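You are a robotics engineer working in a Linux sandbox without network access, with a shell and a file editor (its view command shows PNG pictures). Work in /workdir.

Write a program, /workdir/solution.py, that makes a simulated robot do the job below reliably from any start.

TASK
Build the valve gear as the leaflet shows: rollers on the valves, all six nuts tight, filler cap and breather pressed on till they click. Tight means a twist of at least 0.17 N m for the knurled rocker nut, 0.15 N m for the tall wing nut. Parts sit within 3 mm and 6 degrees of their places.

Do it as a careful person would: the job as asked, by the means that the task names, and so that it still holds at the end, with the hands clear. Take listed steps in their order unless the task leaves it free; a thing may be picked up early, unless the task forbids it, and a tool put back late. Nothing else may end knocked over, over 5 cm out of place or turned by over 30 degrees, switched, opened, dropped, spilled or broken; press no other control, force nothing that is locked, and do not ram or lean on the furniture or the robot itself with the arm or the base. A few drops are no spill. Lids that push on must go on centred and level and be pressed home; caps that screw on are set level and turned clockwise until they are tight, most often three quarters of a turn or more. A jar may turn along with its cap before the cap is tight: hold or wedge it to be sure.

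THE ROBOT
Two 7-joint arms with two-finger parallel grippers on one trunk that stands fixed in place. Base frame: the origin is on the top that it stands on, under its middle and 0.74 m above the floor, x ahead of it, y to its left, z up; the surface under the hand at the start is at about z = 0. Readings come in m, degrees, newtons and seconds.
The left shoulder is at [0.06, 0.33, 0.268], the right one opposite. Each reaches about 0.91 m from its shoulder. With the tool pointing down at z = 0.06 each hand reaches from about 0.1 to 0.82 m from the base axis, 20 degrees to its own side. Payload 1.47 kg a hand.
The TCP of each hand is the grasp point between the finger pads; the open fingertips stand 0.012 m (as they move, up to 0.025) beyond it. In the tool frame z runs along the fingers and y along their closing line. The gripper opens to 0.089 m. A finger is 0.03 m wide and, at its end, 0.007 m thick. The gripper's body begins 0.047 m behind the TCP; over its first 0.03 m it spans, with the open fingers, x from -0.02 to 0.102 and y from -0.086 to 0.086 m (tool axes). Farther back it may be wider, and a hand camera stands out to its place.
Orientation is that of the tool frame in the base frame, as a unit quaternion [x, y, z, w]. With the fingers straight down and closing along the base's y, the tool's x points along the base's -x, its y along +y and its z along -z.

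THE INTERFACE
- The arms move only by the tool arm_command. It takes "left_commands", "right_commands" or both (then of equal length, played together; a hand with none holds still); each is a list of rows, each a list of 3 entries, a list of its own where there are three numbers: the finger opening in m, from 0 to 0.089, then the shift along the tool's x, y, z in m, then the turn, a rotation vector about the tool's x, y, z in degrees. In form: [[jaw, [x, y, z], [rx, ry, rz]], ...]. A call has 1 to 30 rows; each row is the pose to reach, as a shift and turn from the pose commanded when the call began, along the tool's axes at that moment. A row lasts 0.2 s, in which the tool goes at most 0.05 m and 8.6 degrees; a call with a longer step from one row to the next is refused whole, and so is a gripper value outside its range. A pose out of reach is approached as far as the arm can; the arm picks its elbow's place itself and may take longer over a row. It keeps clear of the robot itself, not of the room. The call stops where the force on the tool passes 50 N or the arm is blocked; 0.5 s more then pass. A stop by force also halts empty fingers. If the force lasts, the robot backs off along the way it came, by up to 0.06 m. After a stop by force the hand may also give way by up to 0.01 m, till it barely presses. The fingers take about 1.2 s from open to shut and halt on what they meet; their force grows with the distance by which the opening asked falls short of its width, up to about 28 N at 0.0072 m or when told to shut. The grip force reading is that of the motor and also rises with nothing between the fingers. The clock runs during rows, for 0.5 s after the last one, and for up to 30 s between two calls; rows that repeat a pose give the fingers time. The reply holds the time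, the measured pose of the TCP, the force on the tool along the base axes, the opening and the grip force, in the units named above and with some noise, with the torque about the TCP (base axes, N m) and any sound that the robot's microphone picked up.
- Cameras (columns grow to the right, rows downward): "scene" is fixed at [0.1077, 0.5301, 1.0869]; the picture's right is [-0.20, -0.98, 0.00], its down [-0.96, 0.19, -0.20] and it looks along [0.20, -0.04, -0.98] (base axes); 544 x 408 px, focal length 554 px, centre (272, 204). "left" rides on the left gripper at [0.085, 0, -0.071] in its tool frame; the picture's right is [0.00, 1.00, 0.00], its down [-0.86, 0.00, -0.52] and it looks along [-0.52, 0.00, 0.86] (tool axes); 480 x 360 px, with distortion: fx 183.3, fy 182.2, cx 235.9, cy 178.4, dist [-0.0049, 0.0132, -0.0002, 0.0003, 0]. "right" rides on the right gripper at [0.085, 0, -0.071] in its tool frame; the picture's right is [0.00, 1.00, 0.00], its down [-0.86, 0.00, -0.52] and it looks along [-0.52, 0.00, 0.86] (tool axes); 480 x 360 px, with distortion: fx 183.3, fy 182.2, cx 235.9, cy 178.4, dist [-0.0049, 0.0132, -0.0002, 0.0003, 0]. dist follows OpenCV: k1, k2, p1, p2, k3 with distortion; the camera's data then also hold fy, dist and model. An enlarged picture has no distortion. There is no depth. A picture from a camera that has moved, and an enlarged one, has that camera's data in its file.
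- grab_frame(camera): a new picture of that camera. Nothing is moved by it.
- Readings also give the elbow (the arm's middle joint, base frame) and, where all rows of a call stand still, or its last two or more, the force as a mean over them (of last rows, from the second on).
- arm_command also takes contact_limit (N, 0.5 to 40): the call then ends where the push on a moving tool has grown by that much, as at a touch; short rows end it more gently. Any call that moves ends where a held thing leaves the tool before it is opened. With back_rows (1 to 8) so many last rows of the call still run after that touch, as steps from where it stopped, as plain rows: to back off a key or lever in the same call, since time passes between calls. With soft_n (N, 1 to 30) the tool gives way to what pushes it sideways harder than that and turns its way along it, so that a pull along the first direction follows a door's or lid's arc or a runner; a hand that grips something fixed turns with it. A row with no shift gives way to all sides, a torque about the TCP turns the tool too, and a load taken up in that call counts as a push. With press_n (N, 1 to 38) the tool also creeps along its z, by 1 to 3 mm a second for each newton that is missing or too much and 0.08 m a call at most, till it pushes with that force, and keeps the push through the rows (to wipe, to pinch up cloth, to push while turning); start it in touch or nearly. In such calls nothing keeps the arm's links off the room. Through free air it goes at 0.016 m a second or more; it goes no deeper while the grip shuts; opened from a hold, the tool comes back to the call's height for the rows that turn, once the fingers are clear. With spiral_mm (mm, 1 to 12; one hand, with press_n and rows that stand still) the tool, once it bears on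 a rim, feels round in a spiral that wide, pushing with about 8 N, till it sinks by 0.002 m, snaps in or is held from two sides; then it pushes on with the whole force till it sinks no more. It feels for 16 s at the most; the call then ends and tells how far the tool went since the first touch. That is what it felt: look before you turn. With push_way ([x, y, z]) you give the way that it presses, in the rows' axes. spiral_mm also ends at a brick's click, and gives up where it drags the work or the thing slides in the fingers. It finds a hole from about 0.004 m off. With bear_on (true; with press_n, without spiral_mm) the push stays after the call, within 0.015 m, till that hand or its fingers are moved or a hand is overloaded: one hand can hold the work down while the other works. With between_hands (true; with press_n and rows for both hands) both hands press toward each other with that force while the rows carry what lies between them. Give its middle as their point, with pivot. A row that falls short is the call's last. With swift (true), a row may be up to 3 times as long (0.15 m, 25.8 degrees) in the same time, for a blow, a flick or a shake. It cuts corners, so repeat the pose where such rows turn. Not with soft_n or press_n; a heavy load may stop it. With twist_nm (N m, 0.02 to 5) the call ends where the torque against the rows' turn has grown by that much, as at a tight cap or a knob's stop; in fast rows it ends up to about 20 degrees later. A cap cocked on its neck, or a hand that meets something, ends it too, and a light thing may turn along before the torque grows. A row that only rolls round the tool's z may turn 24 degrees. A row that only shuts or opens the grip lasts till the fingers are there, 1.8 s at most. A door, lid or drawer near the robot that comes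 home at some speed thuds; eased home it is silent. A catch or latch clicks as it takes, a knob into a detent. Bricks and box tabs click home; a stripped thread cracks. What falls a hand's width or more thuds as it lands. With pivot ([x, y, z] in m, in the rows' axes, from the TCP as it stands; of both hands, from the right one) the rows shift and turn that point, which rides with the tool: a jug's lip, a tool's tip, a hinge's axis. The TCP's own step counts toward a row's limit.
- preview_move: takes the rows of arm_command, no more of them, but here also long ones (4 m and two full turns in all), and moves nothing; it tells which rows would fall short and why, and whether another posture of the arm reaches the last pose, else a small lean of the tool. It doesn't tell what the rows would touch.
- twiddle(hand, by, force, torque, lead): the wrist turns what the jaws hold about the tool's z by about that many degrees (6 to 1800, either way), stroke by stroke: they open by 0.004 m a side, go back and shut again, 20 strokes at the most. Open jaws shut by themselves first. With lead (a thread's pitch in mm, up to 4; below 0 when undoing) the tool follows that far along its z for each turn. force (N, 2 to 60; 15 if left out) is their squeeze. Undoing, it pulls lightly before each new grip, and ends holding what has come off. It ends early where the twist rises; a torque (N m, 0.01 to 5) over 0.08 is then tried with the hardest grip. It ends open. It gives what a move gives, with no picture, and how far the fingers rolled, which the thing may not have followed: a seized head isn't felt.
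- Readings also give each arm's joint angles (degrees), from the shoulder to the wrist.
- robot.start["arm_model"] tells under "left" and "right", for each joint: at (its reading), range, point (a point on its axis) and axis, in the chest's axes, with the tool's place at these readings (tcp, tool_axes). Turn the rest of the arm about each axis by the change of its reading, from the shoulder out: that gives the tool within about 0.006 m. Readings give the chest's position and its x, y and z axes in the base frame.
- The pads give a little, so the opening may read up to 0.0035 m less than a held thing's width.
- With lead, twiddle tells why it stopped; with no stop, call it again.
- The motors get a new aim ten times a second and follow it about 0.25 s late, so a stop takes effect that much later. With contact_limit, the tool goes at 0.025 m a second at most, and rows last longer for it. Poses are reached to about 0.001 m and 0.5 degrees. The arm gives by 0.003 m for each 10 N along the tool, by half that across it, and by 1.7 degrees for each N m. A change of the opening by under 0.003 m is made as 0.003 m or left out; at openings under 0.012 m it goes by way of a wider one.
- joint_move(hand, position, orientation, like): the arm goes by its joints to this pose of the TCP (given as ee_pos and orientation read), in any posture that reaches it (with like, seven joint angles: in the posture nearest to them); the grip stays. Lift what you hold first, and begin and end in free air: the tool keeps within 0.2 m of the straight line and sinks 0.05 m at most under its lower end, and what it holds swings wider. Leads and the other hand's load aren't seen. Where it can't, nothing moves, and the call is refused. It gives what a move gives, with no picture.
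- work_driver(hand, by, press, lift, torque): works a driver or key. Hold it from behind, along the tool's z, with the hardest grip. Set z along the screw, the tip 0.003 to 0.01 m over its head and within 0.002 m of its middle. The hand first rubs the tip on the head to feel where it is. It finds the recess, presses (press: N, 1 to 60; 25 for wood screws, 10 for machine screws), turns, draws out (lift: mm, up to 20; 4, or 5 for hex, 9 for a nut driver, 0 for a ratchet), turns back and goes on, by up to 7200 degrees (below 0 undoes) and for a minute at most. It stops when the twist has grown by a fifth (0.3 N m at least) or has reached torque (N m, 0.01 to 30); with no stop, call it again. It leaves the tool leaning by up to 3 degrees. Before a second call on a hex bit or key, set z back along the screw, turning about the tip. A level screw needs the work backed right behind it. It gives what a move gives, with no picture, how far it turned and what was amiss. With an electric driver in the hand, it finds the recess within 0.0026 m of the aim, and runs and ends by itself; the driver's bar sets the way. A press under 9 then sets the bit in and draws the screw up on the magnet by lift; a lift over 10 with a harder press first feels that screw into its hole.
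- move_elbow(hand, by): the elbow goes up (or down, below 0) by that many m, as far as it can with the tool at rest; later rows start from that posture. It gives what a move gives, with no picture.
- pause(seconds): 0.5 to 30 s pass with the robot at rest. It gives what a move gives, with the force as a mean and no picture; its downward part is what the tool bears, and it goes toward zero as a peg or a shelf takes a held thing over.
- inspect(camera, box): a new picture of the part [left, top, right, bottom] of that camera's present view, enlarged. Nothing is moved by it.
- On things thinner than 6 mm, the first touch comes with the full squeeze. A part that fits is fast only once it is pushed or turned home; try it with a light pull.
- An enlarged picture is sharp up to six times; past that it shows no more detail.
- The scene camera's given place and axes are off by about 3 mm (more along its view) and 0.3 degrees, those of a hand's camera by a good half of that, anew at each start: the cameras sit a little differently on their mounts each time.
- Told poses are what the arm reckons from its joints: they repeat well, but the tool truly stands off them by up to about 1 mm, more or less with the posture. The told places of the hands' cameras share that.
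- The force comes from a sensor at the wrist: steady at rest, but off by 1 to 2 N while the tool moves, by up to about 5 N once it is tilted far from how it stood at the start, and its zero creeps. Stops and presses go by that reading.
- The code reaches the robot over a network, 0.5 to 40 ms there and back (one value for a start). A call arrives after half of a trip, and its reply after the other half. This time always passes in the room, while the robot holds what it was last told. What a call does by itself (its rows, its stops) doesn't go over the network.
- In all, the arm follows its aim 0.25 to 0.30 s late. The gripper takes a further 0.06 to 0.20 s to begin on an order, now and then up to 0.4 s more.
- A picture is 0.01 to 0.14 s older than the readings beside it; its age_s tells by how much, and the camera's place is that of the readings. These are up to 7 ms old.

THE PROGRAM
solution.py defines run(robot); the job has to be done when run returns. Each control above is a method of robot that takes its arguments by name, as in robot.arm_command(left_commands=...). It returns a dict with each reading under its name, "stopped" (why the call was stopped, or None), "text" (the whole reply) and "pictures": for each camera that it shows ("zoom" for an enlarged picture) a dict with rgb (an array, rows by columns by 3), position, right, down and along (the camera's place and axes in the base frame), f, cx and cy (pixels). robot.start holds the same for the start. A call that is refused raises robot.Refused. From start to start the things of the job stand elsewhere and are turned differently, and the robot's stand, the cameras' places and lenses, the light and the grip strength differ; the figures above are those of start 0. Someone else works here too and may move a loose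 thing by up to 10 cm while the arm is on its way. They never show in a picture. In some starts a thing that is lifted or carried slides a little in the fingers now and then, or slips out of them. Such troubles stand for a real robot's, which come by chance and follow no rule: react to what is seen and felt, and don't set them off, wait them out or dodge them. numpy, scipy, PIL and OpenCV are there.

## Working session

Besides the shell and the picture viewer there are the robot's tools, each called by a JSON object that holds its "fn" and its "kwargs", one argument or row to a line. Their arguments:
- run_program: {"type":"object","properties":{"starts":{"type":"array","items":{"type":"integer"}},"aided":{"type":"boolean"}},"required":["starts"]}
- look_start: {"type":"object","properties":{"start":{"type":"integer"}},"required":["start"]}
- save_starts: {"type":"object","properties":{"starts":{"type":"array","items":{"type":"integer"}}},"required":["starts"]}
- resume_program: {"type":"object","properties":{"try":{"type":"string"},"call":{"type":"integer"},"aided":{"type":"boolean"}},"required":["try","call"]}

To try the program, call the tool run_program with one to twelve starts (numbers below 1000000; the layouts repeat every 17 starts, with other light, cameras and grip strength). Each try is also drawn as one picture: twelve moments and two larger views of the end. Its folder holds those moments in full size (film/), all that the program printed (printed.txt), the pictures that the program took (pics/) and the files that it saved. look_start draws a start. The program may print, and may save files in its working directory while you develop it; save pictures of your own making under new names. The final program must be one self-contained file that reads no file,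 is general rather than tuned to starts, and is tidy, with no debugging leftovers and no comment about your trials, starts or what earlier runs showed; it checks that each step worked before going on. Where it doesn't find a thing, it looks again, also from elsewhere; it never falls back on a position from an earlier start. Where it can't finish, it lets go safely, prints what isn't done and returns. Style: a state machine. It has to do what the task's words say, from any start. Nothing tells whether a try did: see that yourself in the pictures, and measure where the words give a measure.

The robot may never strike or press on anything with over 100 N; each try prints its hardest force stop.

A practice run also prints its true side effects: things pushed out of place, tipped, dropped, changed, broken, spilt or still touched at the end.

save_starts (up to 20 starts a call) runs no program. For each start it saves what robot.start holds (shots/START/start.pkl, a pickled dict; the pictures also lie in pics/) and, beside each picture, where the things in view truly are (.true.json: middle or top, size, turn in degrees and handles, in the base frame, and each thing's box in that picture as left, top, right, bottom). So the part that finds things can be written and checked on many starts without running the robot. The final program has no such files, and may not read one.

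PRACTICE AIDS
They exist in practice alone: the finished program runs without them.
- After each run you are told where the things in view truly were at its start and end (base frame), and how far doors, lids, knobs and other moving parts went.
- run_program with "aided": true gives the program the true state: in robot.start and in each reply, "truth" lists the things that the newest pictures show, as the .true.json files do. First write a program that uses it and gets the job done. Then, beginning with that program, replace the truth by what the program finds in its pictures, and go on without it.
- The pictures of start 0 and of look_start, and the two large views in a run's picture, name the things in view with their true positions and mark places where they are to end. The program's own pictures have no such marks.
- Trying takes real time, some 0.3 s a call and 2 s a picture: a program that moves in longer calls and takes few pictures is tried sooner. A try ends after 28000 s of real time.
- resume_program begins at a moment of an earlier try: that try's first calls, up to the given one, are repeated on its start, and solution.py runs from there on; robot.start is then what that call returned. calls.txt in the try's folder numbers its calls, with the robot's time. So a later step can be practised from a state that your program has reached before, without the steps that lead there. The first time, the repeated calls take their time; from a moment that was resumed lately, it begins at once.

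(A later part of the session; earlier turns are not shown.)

```bash
cd /workdir; wc -l dev/src/*; cat dev/src/70_job.py
```

```text
    99 dev/src/10_math.py
    39 dev/src/15_dbg.py
   226 dev/src/20_shapes.py
   185 dev/src/30_tables.py
   253 dev/src/40_vision.py
   144 dev/src/45_bench.py
   214 dev/src/47_search.py
   133 dev/src/50_arm.py
   250 dev/src/55_moves.py
   230 dev/src/60_plan.py
   481 dev/src/70_job.py
  2254 total


# ---------------------------------------------------------------- the job

class State(Enum):
    GET_READY = auto()
    SEARCH = auto()
    IDENTIFY = auto()
    CHOOSE = auto()
    MEASURE = auto()
    PLAN = auto()
    PICK = auto()
    LAY_DOWN = auto()
    FIT = auto()
    FASTEN = auto()
    CHECK = auto()
    RECOVER = auto()
    FINISH = auto()


class Job:
    """The state machine: each state is a method that does its step, checks it and names the next state."""

    def __init__(self, robot):
        self.bench = Bench([Chain(robot.start, side).foot for side in ("left", "right")])
        self.arm, self.idle_arm = Arm(robot, "left", self.bench), Arm(robot, "right", self.bench)
        self.steps = [(kind, seat) for kind in LEAFLET_ORDER for seat in kind.seats]
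        self.part = self.stance = self.lost_at = None
        self.to_seat, self.surveys, self.searches, self.setbacks = True, [], 0, 0

    @property
    def kind(self):
        return self.steps[0][0]

    @property
    def seat(self):
        return self.bench.station @ self.steps[0][1]

    def run(self, state=State.GET_READY):
        while state:
            say(f"{self.arm.reply['t']:.0f} cpu{_time.process_time():.0f} {state.name} {len(self.steps)} {self.part.kind.name if self.part else ''}")  #DBG
            checkpoint(self, state)  #DBG
            try:
                state = getattr(self, state.name.lower())()
            except Trouble as trouble:
                say('TROUBLE', state.name, trouble)  #DBG
                self.setbacks += 1
                state = None if state is State.FINISH else State.RECOVER if self.setbacks < 14 else State.FINISH
        if self.steps:
            left = Counter(kind.name for kind, _ in self.steps)
            print("Not done:", ", ".join(f"{name} ({count})" for name, count in left.items()))

    # -- finding the station and the parts

    def get_ready(self):
        arm, bench = self.arm, self.bench
        self.idle_arm.travel(shift(0.25, -0.6, 0.36) @ tool_down(150))
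        for x, y in ((0.36, 0.3), (0.36, 0.05), (0.36, 0.52), (0.44, 0.2)):
            arm.travel(shift(x, y, 0.42) @ tool_down(180, 20))
            wide = arm.picture()
            bench.station = find_station(wide)
            if bench.station is not None:
                break
        else:
            raise Trouble("the head is not in sight")
        bench.parts = [Part(kind, bench.station @ home) for kind in LEAFLET_ORDER for home in kind.homes]
        self.spot(wide, [COVERS, GASKETS])
        views = []
        for yaw in (180, 90, 0, 270):
            views.append(arm.look(corners(HEAD, bench.station), 0.27, 0.0, views[-1:], yaw, at=HEAD))
        bench.station, arm.mount = calibrate(views, bench.station)
        say('calibrated', show(bench.station), (arm.mount[:3, 3] / MM).round(1))  #DBG
        for part, home in zip(bench.parts, (home for kind in LEAFLET_ORDER for home in kind.homes)):
            part.T = bench.station @ home
        return State.SEARCH

    def search(self):
        """Looks the bench over, each time from other places; after the first time, only till nothing is missing."""
        arm, bench, earlier = self.arm, self.bench, list(self.surveys)
        grid = carry(bench.station, box_of_shifts((320, 400, 0), 20) + 0.012 * Z)
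        grid = grid[bench.covers(grid) & (grid[:, 0] > -0.02) & (HEAD.solids.at(bench.station).distance(grid) > 0)]
        close = np.linalg.norm(grid[:, None] - grid, axis=2) < 0.13
        urge = np.ones(len(grid))
        if self.lost_at is not None:
            urge += 20 * np.exp(-0.5 * (np.linalg.norm(grid - self.lost_at, axis=1) / 0.07) ** 2)
        self.searches += 1
        while (close @ urge).max() > 2.5 and (not earlier or bench.missing()):
            i = np.argmax((close @ urge) * (1 - 0.5 * np.linalg.norm(grid - arm.T[:3, 3], axis=1)))
            targets = grid[close[i] & (urge > 0)]
            urge[close[i]] = np.maximum(0, urge[close[i]] - 0.35)
            try:
                picture = arm.look(np.vstack([targets, grid[i]]), 0.33, 0.06, earlier[-12:], opening=0.03)
            except Trouble:
                urge[close[i]] = 0
                continue
            self.surveys.append(picture)
            self.spot(picture, self.sought())
            seen = np.ones(len(grid), bool)
            for offset in (0.03 * X, -0.03 * X, 0.03 * Y, -0.03 * Y):
                seen &= picture.inside(picture.project(grid + offset)) & ~picture.hand.hide(grid + offset, picture.eye)
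            fixed = bench.solids(*bench.loose())
            urge[seen & ~fixed.hide(grid + 0.015 * Z, picture.eye)] = 0
        self.lost_at = None
        return State.IDENTIFY

    def sought(self):
        """The kinds that an unknown thing may be."""
        return [kind for kind in LEAFLET_ORDER if kind in self.bench.missing() or kind.is_small and not kind.homes]

    def spot(self, picture, kinds):
        """Notes the parts that a picture just taken shows, enlarging each small thing to tell what it is."""
        bench, tried, more = self.bench, [], True
        while more:
            more = False
            for pixel, length, choice in list(sightings(picture, bench, kinds)):
                point = picture.on_level(pixel, 0.01)
                if (not choice or not bench.covers(point[None])[0]
                        or any(span(pixel, at) < 4 and set(choice) <= set(others) for at, others in tried)):
                    continue
                tried.append((pixel, choice))
                view = self.arm.picture(point[None], length / 2 * MM + 0.02) if choice[0].is_small else picture
                part = recognised([view], choice, point, length, bench, bench.solids(*bench.unsure()))
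                more |= bench.note(part) and part.is_sure

    def identify(self):
        """While a part is missing, takes a close look at the things that may be it."""
        bench = self.bench
        say('known:', *(f'{p.kind.name[-5:]} {(p.centre / MM).round().astype(int).tolist()} {p.clarity:.2f};' for p in bench.loose() if not p.kind.homes))  #DBG
        doubtful = [part for part in bench.loose() if not part.measured and not part.kind.homes
                    and (not part.is_sure or bench.surplus(part.kind) > 0 or self.searches > 2)]
        if bench.missing() and doubtful:
            self.examine(min(doubtful, key=lambda part: abs(part.clarity - 1) - 0.3 * (part.kind in bench.missing())))
            return State.IDENTIFY
        bench.parts = [part for part in bench.parts if part.is_sure]
        if bench.missing() and self.searches < 2:
            return State.SEARCH
        if not bench.loose(self.kind):
            raise Trouble(f"no {self.kind.name} is in sight")
        self.searches = 0
        return State.CHOOSE

    def choose(self):
        if not self.steps:
            return State.FINISH
        parts = self.bench.loose(self.kind)
        if not parts:
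            return State.SEARCH
        self.part = min(parts, key=lambda part: part.setbacks - part.measured - part.clarity)
        self.to_seat = True
        return State.MEASURE

    def measure(self):
        """Finds the exact pose of the chosen part, and of the parts beside it."""
        kind = self.part.kind
        for part in [self.part] + self.bench.neighbours(self.part, 0.03):
            if not part.measured and (part is self.part or not part.kind.homes):
                self.examine(part)
            if self.part not in self.bench.loose(kind):
                return State.CHOOSE
        return State.PLAN

    def examine(self, part):
        """Fits a part to close pictures from several sides. It may turn out to be another kind, or not to be there."""
        arm, bench, kind, shape = self.arm, self.bench, part.kind, part.shape
        others, pictures = bench.solids(part, *bench.unsure()), []

        def look():
            pictures.append(arm.look(corners(part.shape, part.T), 0.17 + 1.2 * shape.reach,
                                     0.015 if part.is_sure else 0.03, pictures, at=part, opening=0.04))

        look()
        look()
        if kind.homes and tilt_of(part.T) < 20:
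            fit = Fit.of(pictures, shape, part.T, stiffness((1, 1, 0.7, 0.2, 0.2, 10)), others)
        else:
            fit = full_fit(pictures, kind, part.centre, bench, others)
        say('  examined', kind.name, [p.name for p in pictures], fit, 'from', show(part.T))  #DBG
        found = Part(kind, tidied(kind, fit.T), fit.clarity(kind))
        if found.clarity < 1.2 and kind.is_small and not kind.homes:
            other = recognised(pictures, [k for k in self.sought() if k.is_small], part.centre, 50, bench, others)
            found = max(found, other, key=lambda guess: guess.clarity)
        bench.parts.remove(part)
        if not found.is_sure or any(span(found.centre, other.centre) < 0.01 for other in bench.loose() if other.is_sure):
            self.lost_at = part.centre if part.is_sure else self.lost_at
            bench.mirages.append(part.centre)
            return
        bench.parts.append(part)
        part.kind, part.T, part.clarity, part.measured = found.kind, found.T, found.clarity, True
        if tilt_of(part.T) > 2:
            look()
            fit = polished(pictures, part.shape, [part.T], bench, others)
            part.T = tidied(part.kind, fit.T)
            say('  third view', pictures[-1].name, fit)  #DBG
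        part.T = shift(z=max(0.0, -carry(part.T, part.shape.cloud)[:, 2].min())) @ part.T

    # -- taking a part

    def plan(self):
        """Chooses a grasp: straight to the seat if one serves, else by way of a free spot, else a neighbour first."""
        arm, bench, part = self.arm, self.bench, self.part
        beside = [other for other in bench.neighbours(part, 0.03) if other.measured]
        on_top = [other for other in beside if lies_on(other, part)]
        if not on_top:
            self.stance = at_part(arm, part, self.seat if self.to_seat else None)
            if self.stance:
                self.to_seat = self.stance.to_seat
                say('  plan', 'seat' if self.to_seat else 'move', show(self.stance.T), 'G', show(self.stance.G), 'w', self.stance.width, 'open', self.stance.opening, round(self.stance.cost, 1))  #DBG
                return State.PICK
        part.setbacks, part.measured = part.setbacks + 1, False
        if not beside or part.setbacks > 3:
            raise Trouble(f"no grasp reaches the {part.kind.name}")
        self.part, self.to_seat = (on_top or beside)[0], False
        return State.MEASURE

    def pick(self):
        arm, bench, part, grasp = self.arm, self.bench, self.part, self.stance
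        part.failed_grasps.append(grasp.T)
        arm.travel(shift(z=0.03) @ lifted(grasp.T, 0.015), [grasp.T], grasp.opening)
        picture, others = arm.picture(corners(part.shape, part.T), 0.015), bench.solids(part)
        start = slide([picture], part.shape, part.T, box_of_shifts((2, 2, 0), 1), 0.8, others)
        fit = Fit.of([picture], part.shape, start, stiffness((1.5, 1.5, 0.3, 0.1, 0.1, 1.5)), others, prior=part.T)
        say('  pre-grasp', picture.name, fit, ((fit.T[:3, 3] - part.T[:3, 3]) / MM).round(1))  #DBG
        part.measured = False
        if fit.edges < part.kind.plain - 0.1:
            part.failed_grasps.pop()
            raise Trouble(f"the {part.kind.name} is no longer where it was")
        tool, part.T = fit.T @ inverse(part.T) @ grasp.T, fit.T
        arm.go(shift(z=0.012) @ lifted(tool, 0.015))
        if not arm.feel(lifted(tool, 0.015), 5, 0.004):
            arm.feel(tool, 5, 0.003)
        if arm.off(tool) > 0.003:
            raise Trouble(f"the fingers were stopped {arm.off(tool):.3f} m short of the {part.kind.name}")
        arm.jaw(0.0)
        say('  gripped', arm.width, arm.force, ((arm.T[:3, 3] - tool[:3, 3]) / MM).round(1))  #DBG
        if not grasp.width - 0.005 < arm.width < grasp.width + 0.003:
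            raise Trouble(f"the fingers did not close on the {part.kind.name}")
        hold = inverse(arm.T) @ tool @ inverse(grasp.G)
        hold[1, 3] = inverse(grasp.G)[1, 3]
        arm.load, arm.hold, arm.held_width = part, hold, grasp.width
        part.failed_grasps.pop()
        if arm.feel(shift(z=0.03) @ arm.aim, 12, 0.004):
            raise Trouble(f"the {part.kind.name} did not come up")
        arm.go(shift(z=0.025) @ arm.aim)
        self.measure_hold()
        return State.FIT if self.to_seat else State.LAY_DOWN

    def measure_hold(self, margin=0.015, bumped=False):
        """Finds how the part sits in the fingers, which it may have slid in; gives the picture."""
        arm, part = self.arm, self.arm.load
        shape, others = part.shape, self.bench.solids(part)
        if arm.width < arm.held_width - 0.0055:
            raise Trouble(f"the {part.kind.name} has slipped")
        picture = arm.picture(corners(shape, part.T), margin)
        fit = Fit.of([picture], shape, part.T, stiffness((0.6, 0.2, 0.3, 0.2, 0.2, 0.5), arm.T), others)
        poses = [about_centre(shape, part.T, arm.T[:3, 1] * a) for a in (0, -6, 6, -14, 14, -25, 25, -40, 40)]
        poses = best_shifts([picture], shape, poses, box_of_shifts((12, 0, 12), 1.5, arm.T), 1.2, others, 2)
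        slid = best_of([Fit.of([picture], shape, T, stiffness((4, 0.4, 4, 1, 8, 2), arm.T), others) for T in poses]
                       + [Fit.of([picture], shape, part.T, stiffness((3, 1, 3, 3, 6, 3), arm.T), others,
                                 tolerances=(4, 4, 3, 3, 2, 2, 1.5, 1, 0.7, 0.5))])
        say('  true', true_of(picture, part))  #DBG
        say('  hold', picture.name, *(f'{f} {((inverse(arm.T) @ f.T - arm.hold)[:3, 3] / MM).round(1)} {spin_of(inverse(arm.T) @ f.T @ inverse(arm.hold)).round(1)}' for f in (fit, slid)))  #DBG
        doubt = (0.03 if bumped else 0.15) + 0.004 * span(spin_of(slid.T @ inverse(fit.T)))
        fit = slid if slid.edges > fit.edges + doubt and slid.merit > fit.merit else fit
        if fit.edges < part.kind.plain - 0.2:
            raise Trouble(f"the {part.kind.name} does not show in the fingers")
        arm.hold, part.T = inverse(arm.T) @ fit.T, fit.T
        return picture

    def let_go(self, opening, rise=0.05):
        self.arm.load = None
        self.arm.jaw(opening)
        self.arm.go(shift(z=rise) @ self.arm.aim, step=0.015)

    def lay_down(self):
        """Lays the part on a free spot, to take it better from there."""
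        arm, part, found = self.arm, self.arm.load, at_rest(self.arm)
        if not found:
            raise Trouble(f"there is no place to lay the {part.kind.name}")
        arm.travel(shift(z=0.04) @ found.T, [found.T])
        arm.feel(shift(z=-0.002) @ found.T, 3, 0.003)
        say('  laid', show(part.T), arm.force)  #DBG
        part.failed_grasps, part.moves = [], part.moves + 1
        self.let_go(found.opening)
        self.setbacks += 0.5
        return State.CHOOSE

    # -- fitting a part

    def fit(self):
        """Lines the part up over its seat by sight and lowers it until it bears."""
        arm, bench, part, kind = self.arm, self.bench, self.part, self.kind
        self.stance = at_seat(arm, kind, self.seat, inverse(arm.hold), arm.held_width, Relief(bench.solids(part)))
        if not self.stance:
            return State.LAY_DOWN
        path = seat_path(kind, self.stance.T)
        arm.travel(path[0], path[1:])
        seat, arm.sounds = self.seat, ""
        for attempt in range(4):
            seat = self.line_up(seat, bumped=attempt > 0 or part.setbacks > 0)
            target = shift(z=kind.fall or -0.002) @ seat @ inverse(arm.hold)
            arm.feel(target, 6)
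            height = part.T[2, 3] - seat[2, 3]
            say(f'  lowered {attempt} to {height / MM:.1f}', arm.force, arm.reply['left_torque'], arm.reply['stopped'])  #DBG
            wanted = kind.entry - 0.002 if kind.fastening else kind.fall + 0.002
            wiggle = np.linspace(0.5, 2.5, 25) * np.sin(np.linspace(0, 6 * np.pi, 25))
            for options in ({"spiral_mm": 3}, {"turns": wiggle}):
                if height > wanted and not kind.fall and not (kind.is_round and "turns" in options):
                    arm.push(6, **options)
                    height = part.T[2, 3] - seat[2, 3]
                    say(f'  {list(options)[0]} to {height / MM:.1f}', arm.reply['stopped'], arm.force)  #DBG
            if height < wanted:
                return State.FASTEN
            arm.go(shift(z=kind.entry + 0.006 - height) @ arm.aim, step=0.01)
        raise Trouble(f"the {kind.name} does not go home")

    def line_up(self, seat, bumped):
        """Brings the part just above its seat, measuring both in one picture; gives the seat as seen from there."""
        arm, bench, part, kind = self.arm, self.bench, self.part, self.kind
        over = shift(z=kind.entry + 0.005)
        for _ in range(4):
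            seat = nearest_likeness(kind, seat, part.T)
            tool = over @ seat @ inverse(arm.hold)
            arm.go(pose((*tool[:2, 3], max(tool[2, 3], arm.T[2, 3])), tool[:3, :3]), step=0.02)
            if arm.off(tool) > 0.003 and arm.feel(tool, 4, 0.004):
                arm.go(shift(z=0.01) @ arm.aim)
            picture = self.measure_hold(0.04, bumped)
            head = Fit.of([picture], HEAD, bench.station, stiffness((1.5, 1.5, 0.5, 0.15, 0.15, 0.2)), bench.solids(HEAD))
            seat = nearest_likeness(kind, head.T @ self.steps[0][1], part.T)
            error = np.abs(corners(part.shape, over @ seat) - corners(part.shape, part.T))[:, :2].max()
            say('  head', head, ((head.T - bench.station)[:3, 3] / MM).round(1), f'error {error / MM:.1f}')  #DBG
            if error < 0.003:
                arm.go(over @ seat @ inverse(arm.hold))
                return seat
        raise Trouble(f"the {kind.name} cannot be lined up")

    def fasten(self):
        if self.kind.fastening:
            getattr(self, self.kind.fastening)()
        else:
            self.let_go(self.stance.opening)
        return State.CHECK

    def twiddle(self):
        """Runs a knurled nut down its stud till it is tight."""
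        arm, part, tight = self.arm, self.part, False
        arm.load = None
        for _ in range(6):
            reply = arm.call("twiddle", hand=arm.side, by=1800, lead=NUT_PITCH / MM, torque=self.kind.torque + 0.05)
            say('  twiddle', show(arm.T), f'{((arm.T @ arm.hold)[2, 3] - self.seat[2, 3]) / MM:.1f}', reply.get('fingers rolled'), reply['stopped'], arm.sounds)  #DBG
            tight = "torque asked for" in (reply["stopped"] or "")
            if tight:
                break
        part.T = self.seat
        self.let_go(max(self.stance.opening, arm.width))
        if not tight:
            raise Trouble(f"the {part.kind.name} does not get tight")

    def strokes(self):
        """Screws a wing nut down by half turns, taking the fingers off and back in between, till it is tight."""
        arm, part, axis, tight = self.arm, self.part, self.arm.aim, False
        arm.load = None
        for _ in range(30):
            gone = wrap(spin_of(inverse(axis) @ arm.aim)[2] - 90) + 90
            if gone > 150:
                axis, gone = shift(z=-WING_PITCH / 2) @ axis, gone - 180
                arm.jaw(0.02)
                arm.rows([(0.02, (0, 0, -0.02), (0, 0, -19.9 * k)) for k in range(10)])
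                arm.go(axis @ turn(Z, gone))
                arm.jaw(0.0)
            if arm.width < 0.003:
                break
            turns = np.linspace(0, min(180 - gone, 179.5), 10)[1:]
            reply = arm.rows([(0.0, (0, 0, WING_PITCH * a / 360), (0, 0, a)) for a in turns], twist_nm=0.1)
            say('  stroke', show(arm.T), f'{((arm.T @ arm.hold)[2, 3] - self.seat[2, 3]) / MM:.1f}', arm.force, arm.torque, (reply['stopped'] or '')[:60])  #DBG
            tight = bool(reply["stopped"]) and self.nip_up()
            if tight:
                break
        part.T = pose(self.seat[:3, 3], (arm.T @ arm.hold)[:3, :3])
        self.let_go(0.02)
        if not tight:
            raise Trouble(f"the {part.kind.name} does not get tight")

    def nip_up(self):
        """Turns on in small steps; tells whether the twist at rest has passed that of a tight nut."""
        arm = self.arm
        for _ in range(10):
            arm.rows([(0.0, (0, 0, 0), (0, 0, min(k, 3))) for k in range(1, 7)])
            twist = arm.torque[2] + np.cross(arm.T[:3, 3] - self.seat[:3, 3], arm.force)[2]
            say('   nip', show(arm.T), arm.force, arm.torque, f'{twist:.3f}', arm.reply['stopped'], arm.sounds)  #DBG
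            if arm.torque[2] > self.kind.torque + 0.06:
                return True
        return False

    def press(self):
        """Presses the part on till it clicks: gently in the fingers, then harder with their shut tips."""
        arm, part = self.arm, self.part
        arm.push(15)
        say('  press', f'{(part.T[2, 3] - self.seat[2, 3]) / MM:.1f}', arm.force, arm.sounds)  #DBG
        part.T = pose((*part.T[:2, 3], self.seat[2, 3]), part.T[:3, :3])
        self.let_go(self.stance.opening, 0.04)
        if "snap" in arm.sounds:
            return
        tips = pose(carry(part.T, (0, 0, part.shape.cloud[:, 2].max() + fingertip(0.0))), arm.aim[:3, :3])
        arm.jaw(0.0)
        arm.go(shift(z=0.012) @ tips)
        arm.feel(shift(z=-0.004) @ tips, 4)
        for force in (22, 29, 36):
            if "snap" not in arm.sounds:
                arm.push(force)
                say('  thumb', force, f'{(arm.T[2, 3] - tips[2, 3]) / MM:.1f}', arm.force, arm.sounds)  #DBG
        arm.go(shift(z=0.04) @ arm.aim, step=0.015)
        if "snap" not in arm.sounds:
            raise Trouble(f"the {part.kind.name} does not click")

    def check(self):
        """Looks whether the part, now let go, sits in its place; if that is not plain, also from other sides."""
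        arm, part, kind = self.arm, self.part, self.kind
        seat, others = nearest_likeness(kind, self.seat, part.T), self.bench.solids(part)
        if kind is WING_NUTS:
            seat = seat @ turn(Z, yaw_of(part.T) - yaw_of(seat))
        part.T, pictures = seat, [arm.picture(corners(part.shape, seat), 0.02)]
        while True:
            slack = (1.5, 1.5, 1, 1, 1, 4) if len(pictures) == 1 else (3, 3, 3, 3, 3, 6)
            fit = Fit.of(pictures, part.shape, seat, stiffness(slack), others)
            off, askew = span(carry(fit.T, part.shape.centre), part.centre), angle(fit.T[:3, 2], seat[:3, 2])
            askew = askew if kind.is_round else span(spin_of(fit.T @ inverse(seat)))
            say('  check', [p.name for p in pictures], fit, ((fit.T - seat)[:3, 3] / MM).round(1), f'{askew:.1f}', true_of(pictures[-1], part))  #DBG
            if fit.edges > kind.plain - 0.05 and off < 0.003 and askew < 6:
                break
            if len(pictures) == 3:
                raise Trouble(f"the {kind.name} does not sit in its place")
            pictures.append(arm.look(corners(part.shape, seat), 0.17 + part.shape.reach, 0.015, pictures, at=part))
        part.fitted, self.part, self.setbacks = True, None, 0
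        self.steps.pop(0)
        return State.CHOOSE

    # -- when a step has failed

    def recover(self):
        """Goes on with the part if it is still in the fingers; else takes the hand away and looks for the part."""
        arm, bench, part = self.arm, self.bench, self.arm.load
        if bench.station is None:
            return State.GET_READY
        if part:
            arm.jaw(0.0)
            say('  holding', arm.width, arm.sounds, show(arm.T))  #DBG
        if part and arm.width > 0.002:
            part.setbacks += 1
            if arm.T[2, 3] < 0.2 and arm.feel(shift(z=0.04) @ arm.aim, 12, 0.004):
                self.let_go(min(arm.width + 0.008, WIDEST))
                return State.CHOOSE
            is_sound = arm.width > arm.held_width - 0.0055
            return State.FIT if is_sound and self.to_seat and part.setbacks % 3 else State.LAY_DOWN
        if arm.T[2, 3] < 0.2:
            if not part and arm.opening < 0.001 < arm.width:
                arm.jaw(min(arm.width + 0.008, WIDEST))
            arm.load = None
            arm.feel(arm.aim @ shift(z=-0.04), 10, 0.005)
        if part:
            arm.load, self.lost_at = None, part.centre * (1, 1, 0)
            bench.parts.remove(part)
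            return State.SEARCH
        if self.part:
            self.part.setbacks += 0.5
        return State.CHOOSE

    def finish(self):
        """Puts down whatever is still in the fingers and takes the hand clear of the work."""
        arm = self.arm
        if arm.load:
            try:
                self.lay_down()
            except Trouble:
                arm.feel(shift(z=-arm.aim[2, 3]) @ arm.aim, 4, 0.005)
                self.let_go(min(arm.width + 0.012, WIDEST))
        arm.go(raised(arm.aim, 0.25))
        return None


def run(robot):
    Job(robot).run()
```

```bash
cd /workdir; cat dev/src/50_arm.py dev/src/55_moves.py
```

```text
# ---------------------------------------------------------------- the arm's postures

class Trouble(Exception):
    """A step did not work; the state machine decides what to do about it."""


TOOL_SPHERES = np.array([(0, 0, 5, 25), (0, 30, -25, 25), (0, -30, -25, 25), (5, 30, -70, 35), (5, -30, -70, 35),
                         (-35, 0, -105, 30), (85, 0, -75, 25), (0, 0, -130, 45), (0, 0, -190, 42),
                         (0, 0, -250, 45)]) * MM
FOOT_GUARD = np.array([(x, side * y, z, distance) for side in (-1, 1) for x, y, z, distance in (
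    (0, 30, -40, 101), (0, 60, -80, 90), (85, 0, -80, 86), (-40, 0, -80, 85), (0, 60, 0, 69), (40, 60, 0, 51),
    (-40, 60, 0, 48))]) * MM  # points of the tool frame, and how far the arm keeps them from its own foot's axis


def effort(posture, others):
    """What it takes to go from a posture to each of the others; flipping the wrist over takes more."""
    return np.linalg.norm(others - posture, axis=1) / 500 + (others[:, 5] * posture[5] < 0) * (1.0 if posture[5] > 0 else 0.2)


class Chain:
    """One arm's joints. Postures are rows of seven angles."""

    def __init__(self, start, side):
        model = start["arm_model"][side]
        chest = pose(start["chest position"], np.array(start["chest axes"]).T)
        self.at, (self.low, self.high) = np.array(model["at"]), np.array(model["range"]).T
        self.points, self.axes = carry(chest, model["point"]), unit(np.array(model["axis"]) @ chest[:3, :3].T)
        self.tool = chest @ pose(model["tcp"], Rotation.from_matrix(np.array(model["tool_axes"]).T).as_matrix())
        self.foot = self.points[0] * (1, 1, 0)

    def frames(self, q):
        """The tool's poses, and a point on each joint's axis and that axis."""
        T, points, axes = np.tile(np.eye(4), (len(q), 1, 1)), [], []
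        for point, axis, turned in zip(self.points, self.axes, np.radians(q - self.at).T):
            points.append(T[:, :3, :3] @ point + T[:, :3, 3])
            axes.append(T[:, :3, :3] @ axis)
            K = np.cross(np.eye(3), axis)
            step = np.tile(np.eye(4), (len(q), 1, 1))
            step[:, :3, :3] += np.multiply.outer(np.sin(turned), K) + np.multiply.outer(1 - np.cos(turned), K @ K)
            step[:, :3, 3] = point - step[:, :3, :3] @ point
            T = T @ step
        return T @ self.tool, np.stack(points, 1), np.stack(axes, 1)

    def solve(self, targets, seeds, rounds=30):
        """Postures that reach the targets, found from the seeds by least steps, and which of them do."""
        q = np.clip(seeds, self.low + 1, self.high - 1)
        targets, error = np.broadcast_to(targets, (len(q), 4, 4)), np.ones((len(q), 6))
        for _ in range(rounds):
            i = np.nonzero(np.abs(error).max(1) > 1e-4)[0]
            if not len(i):
                break
            T, points, axes = self.frames(q[i])
            turned = Rotation.from_matrix(targets[i, :3, :3] @ T[:, :3, :3].transpose(0, 2, 1)).as_rotvec()
            error[i] = np.hstack([targets[i, :3, 3] - T[:, :3, 3], 0.25 * turned])
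            J = np.concatenate([np.cross(axes, T[:, None, :3, 3] - points), 0.25 * axes], 2)
            for _ in range(2):
                square = J.transpose(0, 2, 1) @ J + 2e-5 * np.eye(6)
                step = np.degrees(J @ np.linalg.solve(square, error[i, :, None]))[..., 0]
                at_end = ((q[i] >= self.high - 1) & (step > 0)) | ((q[i] <= self.low + 1) & (step < 0))
                J = J * ~at_end[..., None]
            step *= np.minimum(1, 25 / (np.abs(step).max(1, keepdims=True) + 1e-9))
            q[i] = np.clip(q[i] + step, self.low + 1, self.high - 1)
        return q, np.abs(error).max(1) < 5e-4

    def seeds(self, target):
        """Postures to start from: the elbow swung to either side, the wrist plain or flipped."""
        dx, dy, _ = carry(target, (0, 0, -0.25)) - self.foot
        way, heading = self.axes[0, 2], np.degrees(np.arctan2(dy, dx))
        q = np.array([(way * heading + swing, -25, -swing, 130, roll, bend, 0) for swing in (0, -35, 35, -70, 70)
                      for roll, bend in ((0, 70), (-160, -65), (160, -65))], float)
        T, _, axes = self.frames(q)
        own_x, own_z = T[:, :3, 0], axes[:, 6]
        q[:, 6] = np.degrees(np.arctan2(np.cross(own_x, target[:3, 0])[:, None] @ own_z[..., None],
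                                        (own_x @ target[:3, 0])[:, None, None]))[:, 0, 0]
        return q

    def off_foot(self, tools):
        """For each tool pose, how much farther the hand is from the arm's own foot than it has to be."""
        points = carry_all(tools, FOOT_GUARD[:, :3]) - self.foot
        points[..., 2] = np.maximum(0, points[..., 2] - 0.25)
        return (np.linalg.norm(points, axis=2) - FOOT_GUARD[:, 3]).min(1)

    def room(self, q):
        """The least gap between the hand or forearm and the arm's own foot, upper arm, the post and the bench."""
        T, points, _ = self.frames(q)
        shoulder, elbow, wrist = points[:, 1], points[:, 3], points[:, 5]
        forearm = 0.7 * wrist + 0.3 * elbow
        balls = np.concatenate([carry_all(T, TOOL_SPHERES[:, :3]), wrist[:, None], forearm[:, None]], 1)
        radii = np.append(TOOL_SPHERES[:, 3], (0.055, 0.05))
        gaps = [(balls[..., 2] - radii)[:, -4:].min(1), self.off_foot(T)]
        foot, post = np.tile(self.foot, (len(q), 1)), np.zeros((len(q), 3))
        for a, b, radius, upto in ((foot, shoulder, 0.052, None), (shoulder, shoulder, 0.08, None),
                                   (shoulder, elbow, 0.06, -1), (post, post + 0.5 * Z, 0.06, None)):
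            line, v = (b - a)[:, None], balls - a[:, None]
            t = np.clip((v * line).sum(2) / ((line ** 2).sum(2) + 1e-9), 0, 1)
            gaps.append((np.linalg.norm(v - t[..., None] * line, axis=2) - radii - radius)[:, :upto].min(1))
        return np.min(gaps, 0)

    def strain(self, q):
        """How awkward each posture is: 0 is easy, above 3 is barely usable."""
        slack = np.minimum(q - self.low, self.high - q)
        return (np.maximum(0, 1 - slack / 18) ** 2 @ (3, 1.5, 1.5, 1.5, 1.5, 1.5, 4.5)
                + np.maximum(0, 1 - self.room(q) / 0.035) ** 2 * 2
                + np.maximum(0, 1 - np.abs(q[:, 5]) / 20) + np.maximum(0, 1 - q[:, 3] / 45) ** 2 * 3
                + (q[:, 2] / 120) ** 2 + 0.5 * (q[:, 5] < 0))

    def postures(self, paths, near):
        """For each path (a few tool poses), the posture at its first pose from which all are easiest, and its strain."""
        paths = np.array(paths)
        seeds = np.array([np.vstack([self.seeds(path[0]), near]) for path in paths])
        count, q, first, strain = seeds.shape[1], seeds.reshape(-1, 7), None, 0
        for targets in paths.transpose(1, 0, 2, 3):
            q, reached = self.solve(np.repeat(targets, count, 0), q)
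            first = q if first is None else first
            strain = np.maximum(strain, np.where(reached, self.strain(q), np.inf))
        best = (strain + effort(near, first)).reshape(-1, count).argmin(1) + count * np.arange(len(paths))
        return first[best], strain[best]

    def ways(self, first, last):
        """Yields ways from posture to posture that keep off the robot: straight, or with the arm more stretched.
        A way is a list of legs; to flip over, the wrist first rolls and then bends."""
        least = min(0.01, *self.room(np.array([first, last]))) - 0.005
        wave, ends = np.sin(np.linspace(0, np.pi, 25))[:, None], [first, last]
        if first[5] * last[5] < 0:
            ends.insert(1, np.where(np.arange(7) == 5, 30, min(ends, key=lambda q: q[5])))
        for shoulder, elbow in ((0, 0), (-15, -20), (10, -25), (-25, -45), (20, -50)):
            legs = [np.linspace(a, b, 25) + wave * (0, shoulder, 0, elbow, 0, 0, 0) * (a[5] * b[5] > 0)
                    for a, b in zip(ends, ends[1:])]
            way = np.vstack(legs)
            if ((way > self.low) & (way < self.high)).all() and self.room(way).min() > least:
                yield legs


# ---------------------------------------------------------------- moving and looking

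def between(start, end, fraction):
    turned = spin(fraction * spin_of(end @ inverse(start)))
    return pose(start[:3, 3] + fraction * (end[:3, 3] - start[:3, 3]), turned @ start[:3, :3])


def line(start, end, step=0.04, degrees=7.5):
    """Tool poses from start to end, a row apart, with a gentle start and stop."""
    count = int(np.ceil(max(span(end[:3, 3], start[:3, 3]) / step, span(spin_of(end @ inverse(start))) / degrees, 1)))
    return [between(start, end, f) for f in (np.append(np.arange(count) + 0.5, count) / count if count > 1 else [1.0])]


def raised(T, height):
    return shift(z=max(0.0, height - T[2, 3])) @ T


def swung(a, b):
    """The least rotation that takes direction a to direction b."""
    axis = np.cross(a, b)
    return pose(axes=spin(unit(axis if span(axis) > 1e-9 else np.cross(a, (0.3, 0.5, 0.8))) * angle(a, b)))


def stops_on(poses, at):
    """Where to stop next on a way through poses, the best first: as far on as the way is fairly straight."""
    gone = np.cumsum([0] + [span(a[:3, 3], b[:3, 3]) for a, b in zip(poses, poses[1:])])
    return sorted(range(len(poses) - 1, at, -2), key=lambda i: abs(gone[i] - gone[at] - 0.3))


class Arm:
    """One arm with its gripper and camera."""

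    def __init__(self, robot, side, bench):
        self.robot, self.side, self.bench = robot, side, bench
        self.chain, self.mount = Chain(robot.start, side), pose()
        self.lens = robot.start["pictures"][side]
        self.load = self.hold = self.held_width = None  # the part in the fingers, its pose in the tool frame, its width
        self.sounds = ""
        self.read(robot.start)
        self.aim, self.opening = self.T, min(self.width, WIDEST)  # what was last commanded

    def read(self, reply):
        side = self.side
        self.T = pose(reply[side + "_ee_pos"], Rotation.from_quat(reply[side + "_orientation"]).as_matrix())
        self.q = np.array(reply[side + "_joint angles"])
        self.width, self.force = reply[side + "_width"], np.array(reply[side + "_wrist_force"])
        self.reply, self.torque = reply, np.array(reply[side + "_torque"])
        self.sounds += str(reply.get("heard") or "")
        if self.load:
            self.load.T = self.T @ self.hold

    def call(self, control, aim=None, **arguments):
        """Calls a control that moves the arm, and keeps track of the commanded pose, which rows start from."""
        try:
            self.read(getattr(self.robot, control)(**arguments))
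        except self.robot.Refused as refusal:
            raise Trouble(f"{control} was refused: {refusal}") from refusal
        followed = aim is not None and not self.reply["stopped"] and self.off(aim) < 0.003
        self.aim = between(aim, self.T, 0.25) if followed else self.T
        return self.reply

    def rows(self, rows, **options):
        """Plays rows of (opening, shift, turn) given in the tool's present axes."""
        opening, step, turned = rows[-1]
        commands = [[float(jaw), [float(v) for v in a], [float(v) for v in b]] for jaw, a, b in rows]
        self.call("arm_command", self.aim @ pose(step, spin(turned)), **{self.side + "_commands": commands}, **options)
        self.opening = opening
        trace(self, rows, options)  #DBG
        return self.reply

    def follow(self, poses, opening=None, **options):
        opening = self.opening if opening is None else opening
        while True:
            count = 1
            while count < min(30, len(poses)) and span(spin_of(inverse(self.aim) @ poses[count])) < 165:
                count += 1
            steps, poses = [inverse(self.aim) @ T for T in poses[:count]], poses[count:]
            reply = self.rows([(opening, step[:3, 3], spin_of(step)) for step in steps], **options)
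            if reply["stopped"] or not poses:
                return reply

    def off(self, T):
        """How far the tool is from T, a degree counting as 2 mm."""
        return max(span(self.T[:3, 3], T[:3, 3]), 2 * MM * span(spin_of(inverse(self.T) @ T)))

    def arrive(self, T):
        if self.reply["stopped"] or self.off(T) > 0.02:
            raise Trouble(f"the arm fell short by {self.off(T):.3f} m: {self.reply['stopped']}")

    def go(self, T, opening=None, step=0.04):
        self.follow(line(self.aim, T, step) + [T], opening)
        self.arrive(T)

    def feel(self, T, limit, step=0.002):
        """Goes slowly towards T and tells whether a touch stopped it."""
        return bool(self.follow(line(self.aim, T, step, 2) + [T], contact_limit=limit)["stopped"])

    def reaches(self, T, opening):
        """Whether the robot itself finds a posture for T that keeps clear of its own body."""
        step = inverse(self.aim) @ T
        text = self.robot.preview_move(**{self.side + "_commands": [[opening, step[:3, 3].tolist(), spin_of(step).tolist()]]})["text"]
        if "short by" in text: say('  preview', show(T), text[:400].replace('\n', ' | '))  #DBG
        return "short by" not in text or ("another posture" in text and "no clear" not in text)

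    def jaw(self, opening):
        return self.rows([(opening, (0, 0, 0), (0, 0, 0))] * 2)

    def push(self, force, turns=(0,) * 5, **options):
        """Presses straight down, standing still or turning about the vertical."""
        down = -self.T[2, :3]
        return self.rows([(self.opening, (0, 0, 0), a * down) for a in turns], press_n=force, push_way=down.tolist(),
                         **options)

    def body(self, opening=None):
        """The gripper and its load in the tool frame."""
        solids = gripper(round(max(self.width, opening or 0) / MM))
        return solids + self.load.shape.solids.at(self.hold) if self.load else solids

    def is_clear(self, poses, body, obstacles):
        """Whether the hand keeps off all things on this way; over its two ends it may pass closer."""
        ends = [(T[:2, 3], min(obstacles.gap(body.at(T)) - MM, 0.005)) for T in (poses[0], poses[-1])]
        return all(obstacles.gap(body.at(T)) >= min([0.015] + [gap + 0.15 * span(T[:2, 3], at) for at, gap in ends])
                   for T in poses[1:-1])

    def strain_along(self, poses):
        """The worst strain on the way if the joints follow these poses by least steps, and the last posture."""
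        way = [self.q]
        for T in poses:
            q, reached = self.chain.solve(T, way[-1][None], 6)
            if not reached[0]:
                return np.inf, self.q
            way.append(q[0])
        return self.chain.strain(np.array(way[1:])).max(), way[-1]

    def travel(self, T, then=(), opening=None):
        """Goes through free air to T, in a posture from which the poses in then can be reached as well."""
        body, obstacles = self.body(opening), self.bench.obstacles(self.load)
        strain = self.chain.postures([[T, *then]], self.q)[1][0]
        if strain > HARD:
            raise Trouble("no posture reaches there")
        allowed, start = max(strain, self.chain.strain(self.q[None])[0]) + 0.5, self.aim
        for height in (0, 0.1, 0.16, 0.22):
            corners = [start, raised(start, height), raised(T, height), T]
            legs = [(a, b) for a, b in zip(corners, corners[1:]) if not np.allclose(a, b)]
            way = [start] + [step for a, b in legs for step in line(a, b)]
            if len(way) < 26 and self.is_clear([start] + [s for a, b in legs for s in line(a, b, 0.015)], body, obstacles):
                worst, q = self.strain_along(way + [s for a, b in zip((T, *then), then) for s in line(a, b)])
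                if worst <= allowed and self.chain.strain(q[None])[0] <= strain + 0.5:
                    if self.follow(way[1:] + [T], opening)["stopped"] or self.off(T) < 0.02:
                        return self.arrive(T)
                    break
        self.swing(T, then, opening, body, obstacles)

    def swing(self, T, then, opening, body, obstacles):
        """Travels by the joints, well above the work, where straight moves would wind the arm up."""
        ways = []
        for height, back in itertools.product((0.2, 0.27, 0.36), (0.0, 0.06)):
            begin, end = (raised(P @ shift(z=-back * (P[2, 3] < height)), height) for P in (self.aim, T))
            rise, first = self.strain_along(line(self.aim, begin))
            (last,), (strain,) = self.chain.postures([[end, T, *then]], first)
            if max(rise, strain) == np.inf:
                continue
            for legs in self.chain.ways(first, last):
                poses = list(self.chain.frames(np.vstack(legs))[0])
                if self.is_clear(line(self.aim, begin) + poses + line(end, T), body, obstacles):
                    ways.append((max(rise, strain) + 0.2 * len(ways), begin, legs))
                    break
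            if ways and ways[-1][0] < 1.5:
                break
        if not ways:
            raise Trouble("no clear way leads there")
        _, begin, legs = min(ways, key=lambda way: way[0])
        say('  swing', show(self.T), np.round(self.q), '->', show(T), np.round(legs[-1][-1]), len(legs))  #DBG
        if self.off(begin) > 0.01:
            self.follow(line(self.aim, begin))
        for joints in legs:
            self.follow_joints(joints)
        self.go(T, opening)

    def follow_joints(self, joints):
        """Goes through a row of postures, with stops that keep the tool to their way; by rows where that is refused."""
        poses, at = self.chain.frames(joints)[0], 0
        while at < len(joints) - 1:
            stop = next((i for i in stops_on(poses, at)[:5] if self.joint_move(poses[i], joints[i])), None)
            if stop is None:
                stop = min(at + 3, len(joints) - 1)
                self.go(poses[stop])
            at = stop

    def joint_move(self, T, posture):
        """Goes by the joints to T; false if the robot refuses."""
        try:
            self.call("joint_move", hand=self.side, position=T[:3, 3].tolist(), like=posture.tolist(),
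                      orientation=Rotation.from_matrix(T[:3, :3]).as_quat().tolist())
        except Trouble as trouble:
            open('trace.txt', 'a').write(f'refused {np.round(posture)} {show(T)} {trouble}\n')  #DBG
            return False
        trace(self, [], f'joint_move {np.round(posture)}')  #DBG
        self.arrive(T)
        return True

    def picture(self, points=None, margin=0.0):
        """A picture from where the camera is, enlarged to hold the points with a margin round them."""
        if points is None:
            reply = self.robot.grab_frame(camera=self.side)
        else:
            whole = Picture(self.lens, self.T, self.width, self.mount)
            whole.T = self.T @ CAMERA
            pixels = np.clip(whole.project(points), 0, whole.size)
            half = (pixels.max(0) - pixels.min(0)) / 2 + margin * whole.scale(np.mean(points, 0))
            half = np.array([4, 3]) * int(np.clip(np.ceil(max(half / (4, 3))), 10, whole.size[1] // 6))
            middle = np.clip(np.round((pixels.max(0) + pixels.min(0)) / 2), half, whole.size - half)
            box = [int(v) for v in (*(middle - half), *(middle + half))]
            reply = self.robot.inspect(camera=self.side, box=box)
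        data = reply["pictures"][self.side if points is None else "zoom"]
        picture = Picture(data, self.T, self.width, self.mount)
        note_picture(self, picture, reply)  #DBG
        return picture

    def look(self, points, distance, margin, unlike=(), yaw=None, opening=None, at=None):
        """Takes the camera to where it sees the points from above, but unlike earlier pictures, and takes one."""
        middle, solids = points.mean(0), self.bench.solids(at)
        sights = [-Z] + [spin(Z * a) @ spin(Y * lean) @ -Z for lean in (18, 36) for a in range(0, 360, 45)]
        views = []
        for sight in sights:
            eye = middle - distance * sight
            cost = abs(angle(sight, -Z) - 18 * isinstance(at, Part)) / 50 + 4 * solids.hide(points, eye).mean() + sum(
                2.5 * max(0.0, 1 - angle(sight, middle - p.eye) / 33) for p in unlike)
            for heading in (yaw_of(self.T) if yaw is None else yaw) + np.arange(0, 360, 45):
                R = swung(-Z, sight) @ tool_down(heading, 12)
                T = pose(eye - carry(R, CAMERA[:3, 3])) @ R
                turned = span(spin_of(T @ inverse(self.T))) if yaw is None else 2 * abs(wrap(heading - yaw))
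                views.append((cost + turned / 200 + angle(T[:3, 2], -Z) / 100, T))
        views = sorted(views, key=lambda view: view[0])[:70]
        postures, strains = self.chain.postures([[T] for _, T in views], self.q)
        body, obstacles, tries = self.body(opening), self.bench.obstacles(self.load), 0
        for i in np.argsort([cost for cost, _ in views] + 0.7 * strains + effort(self.q, postures)):
            if strains[i] < 2.5 and tries < 4 and obstacles.gap(body.at(views[i][1])) > 0.018:
                try:
                    self.travel(views[i][1], opening=opening)
                    return self.picture(points, margin)
                except Trouble as trouble:
                    say('view failed', trouble)  #DBG
                    tries += 1
        raise Trouble("the camera cannot be brought there")


HARD = 4.0
```

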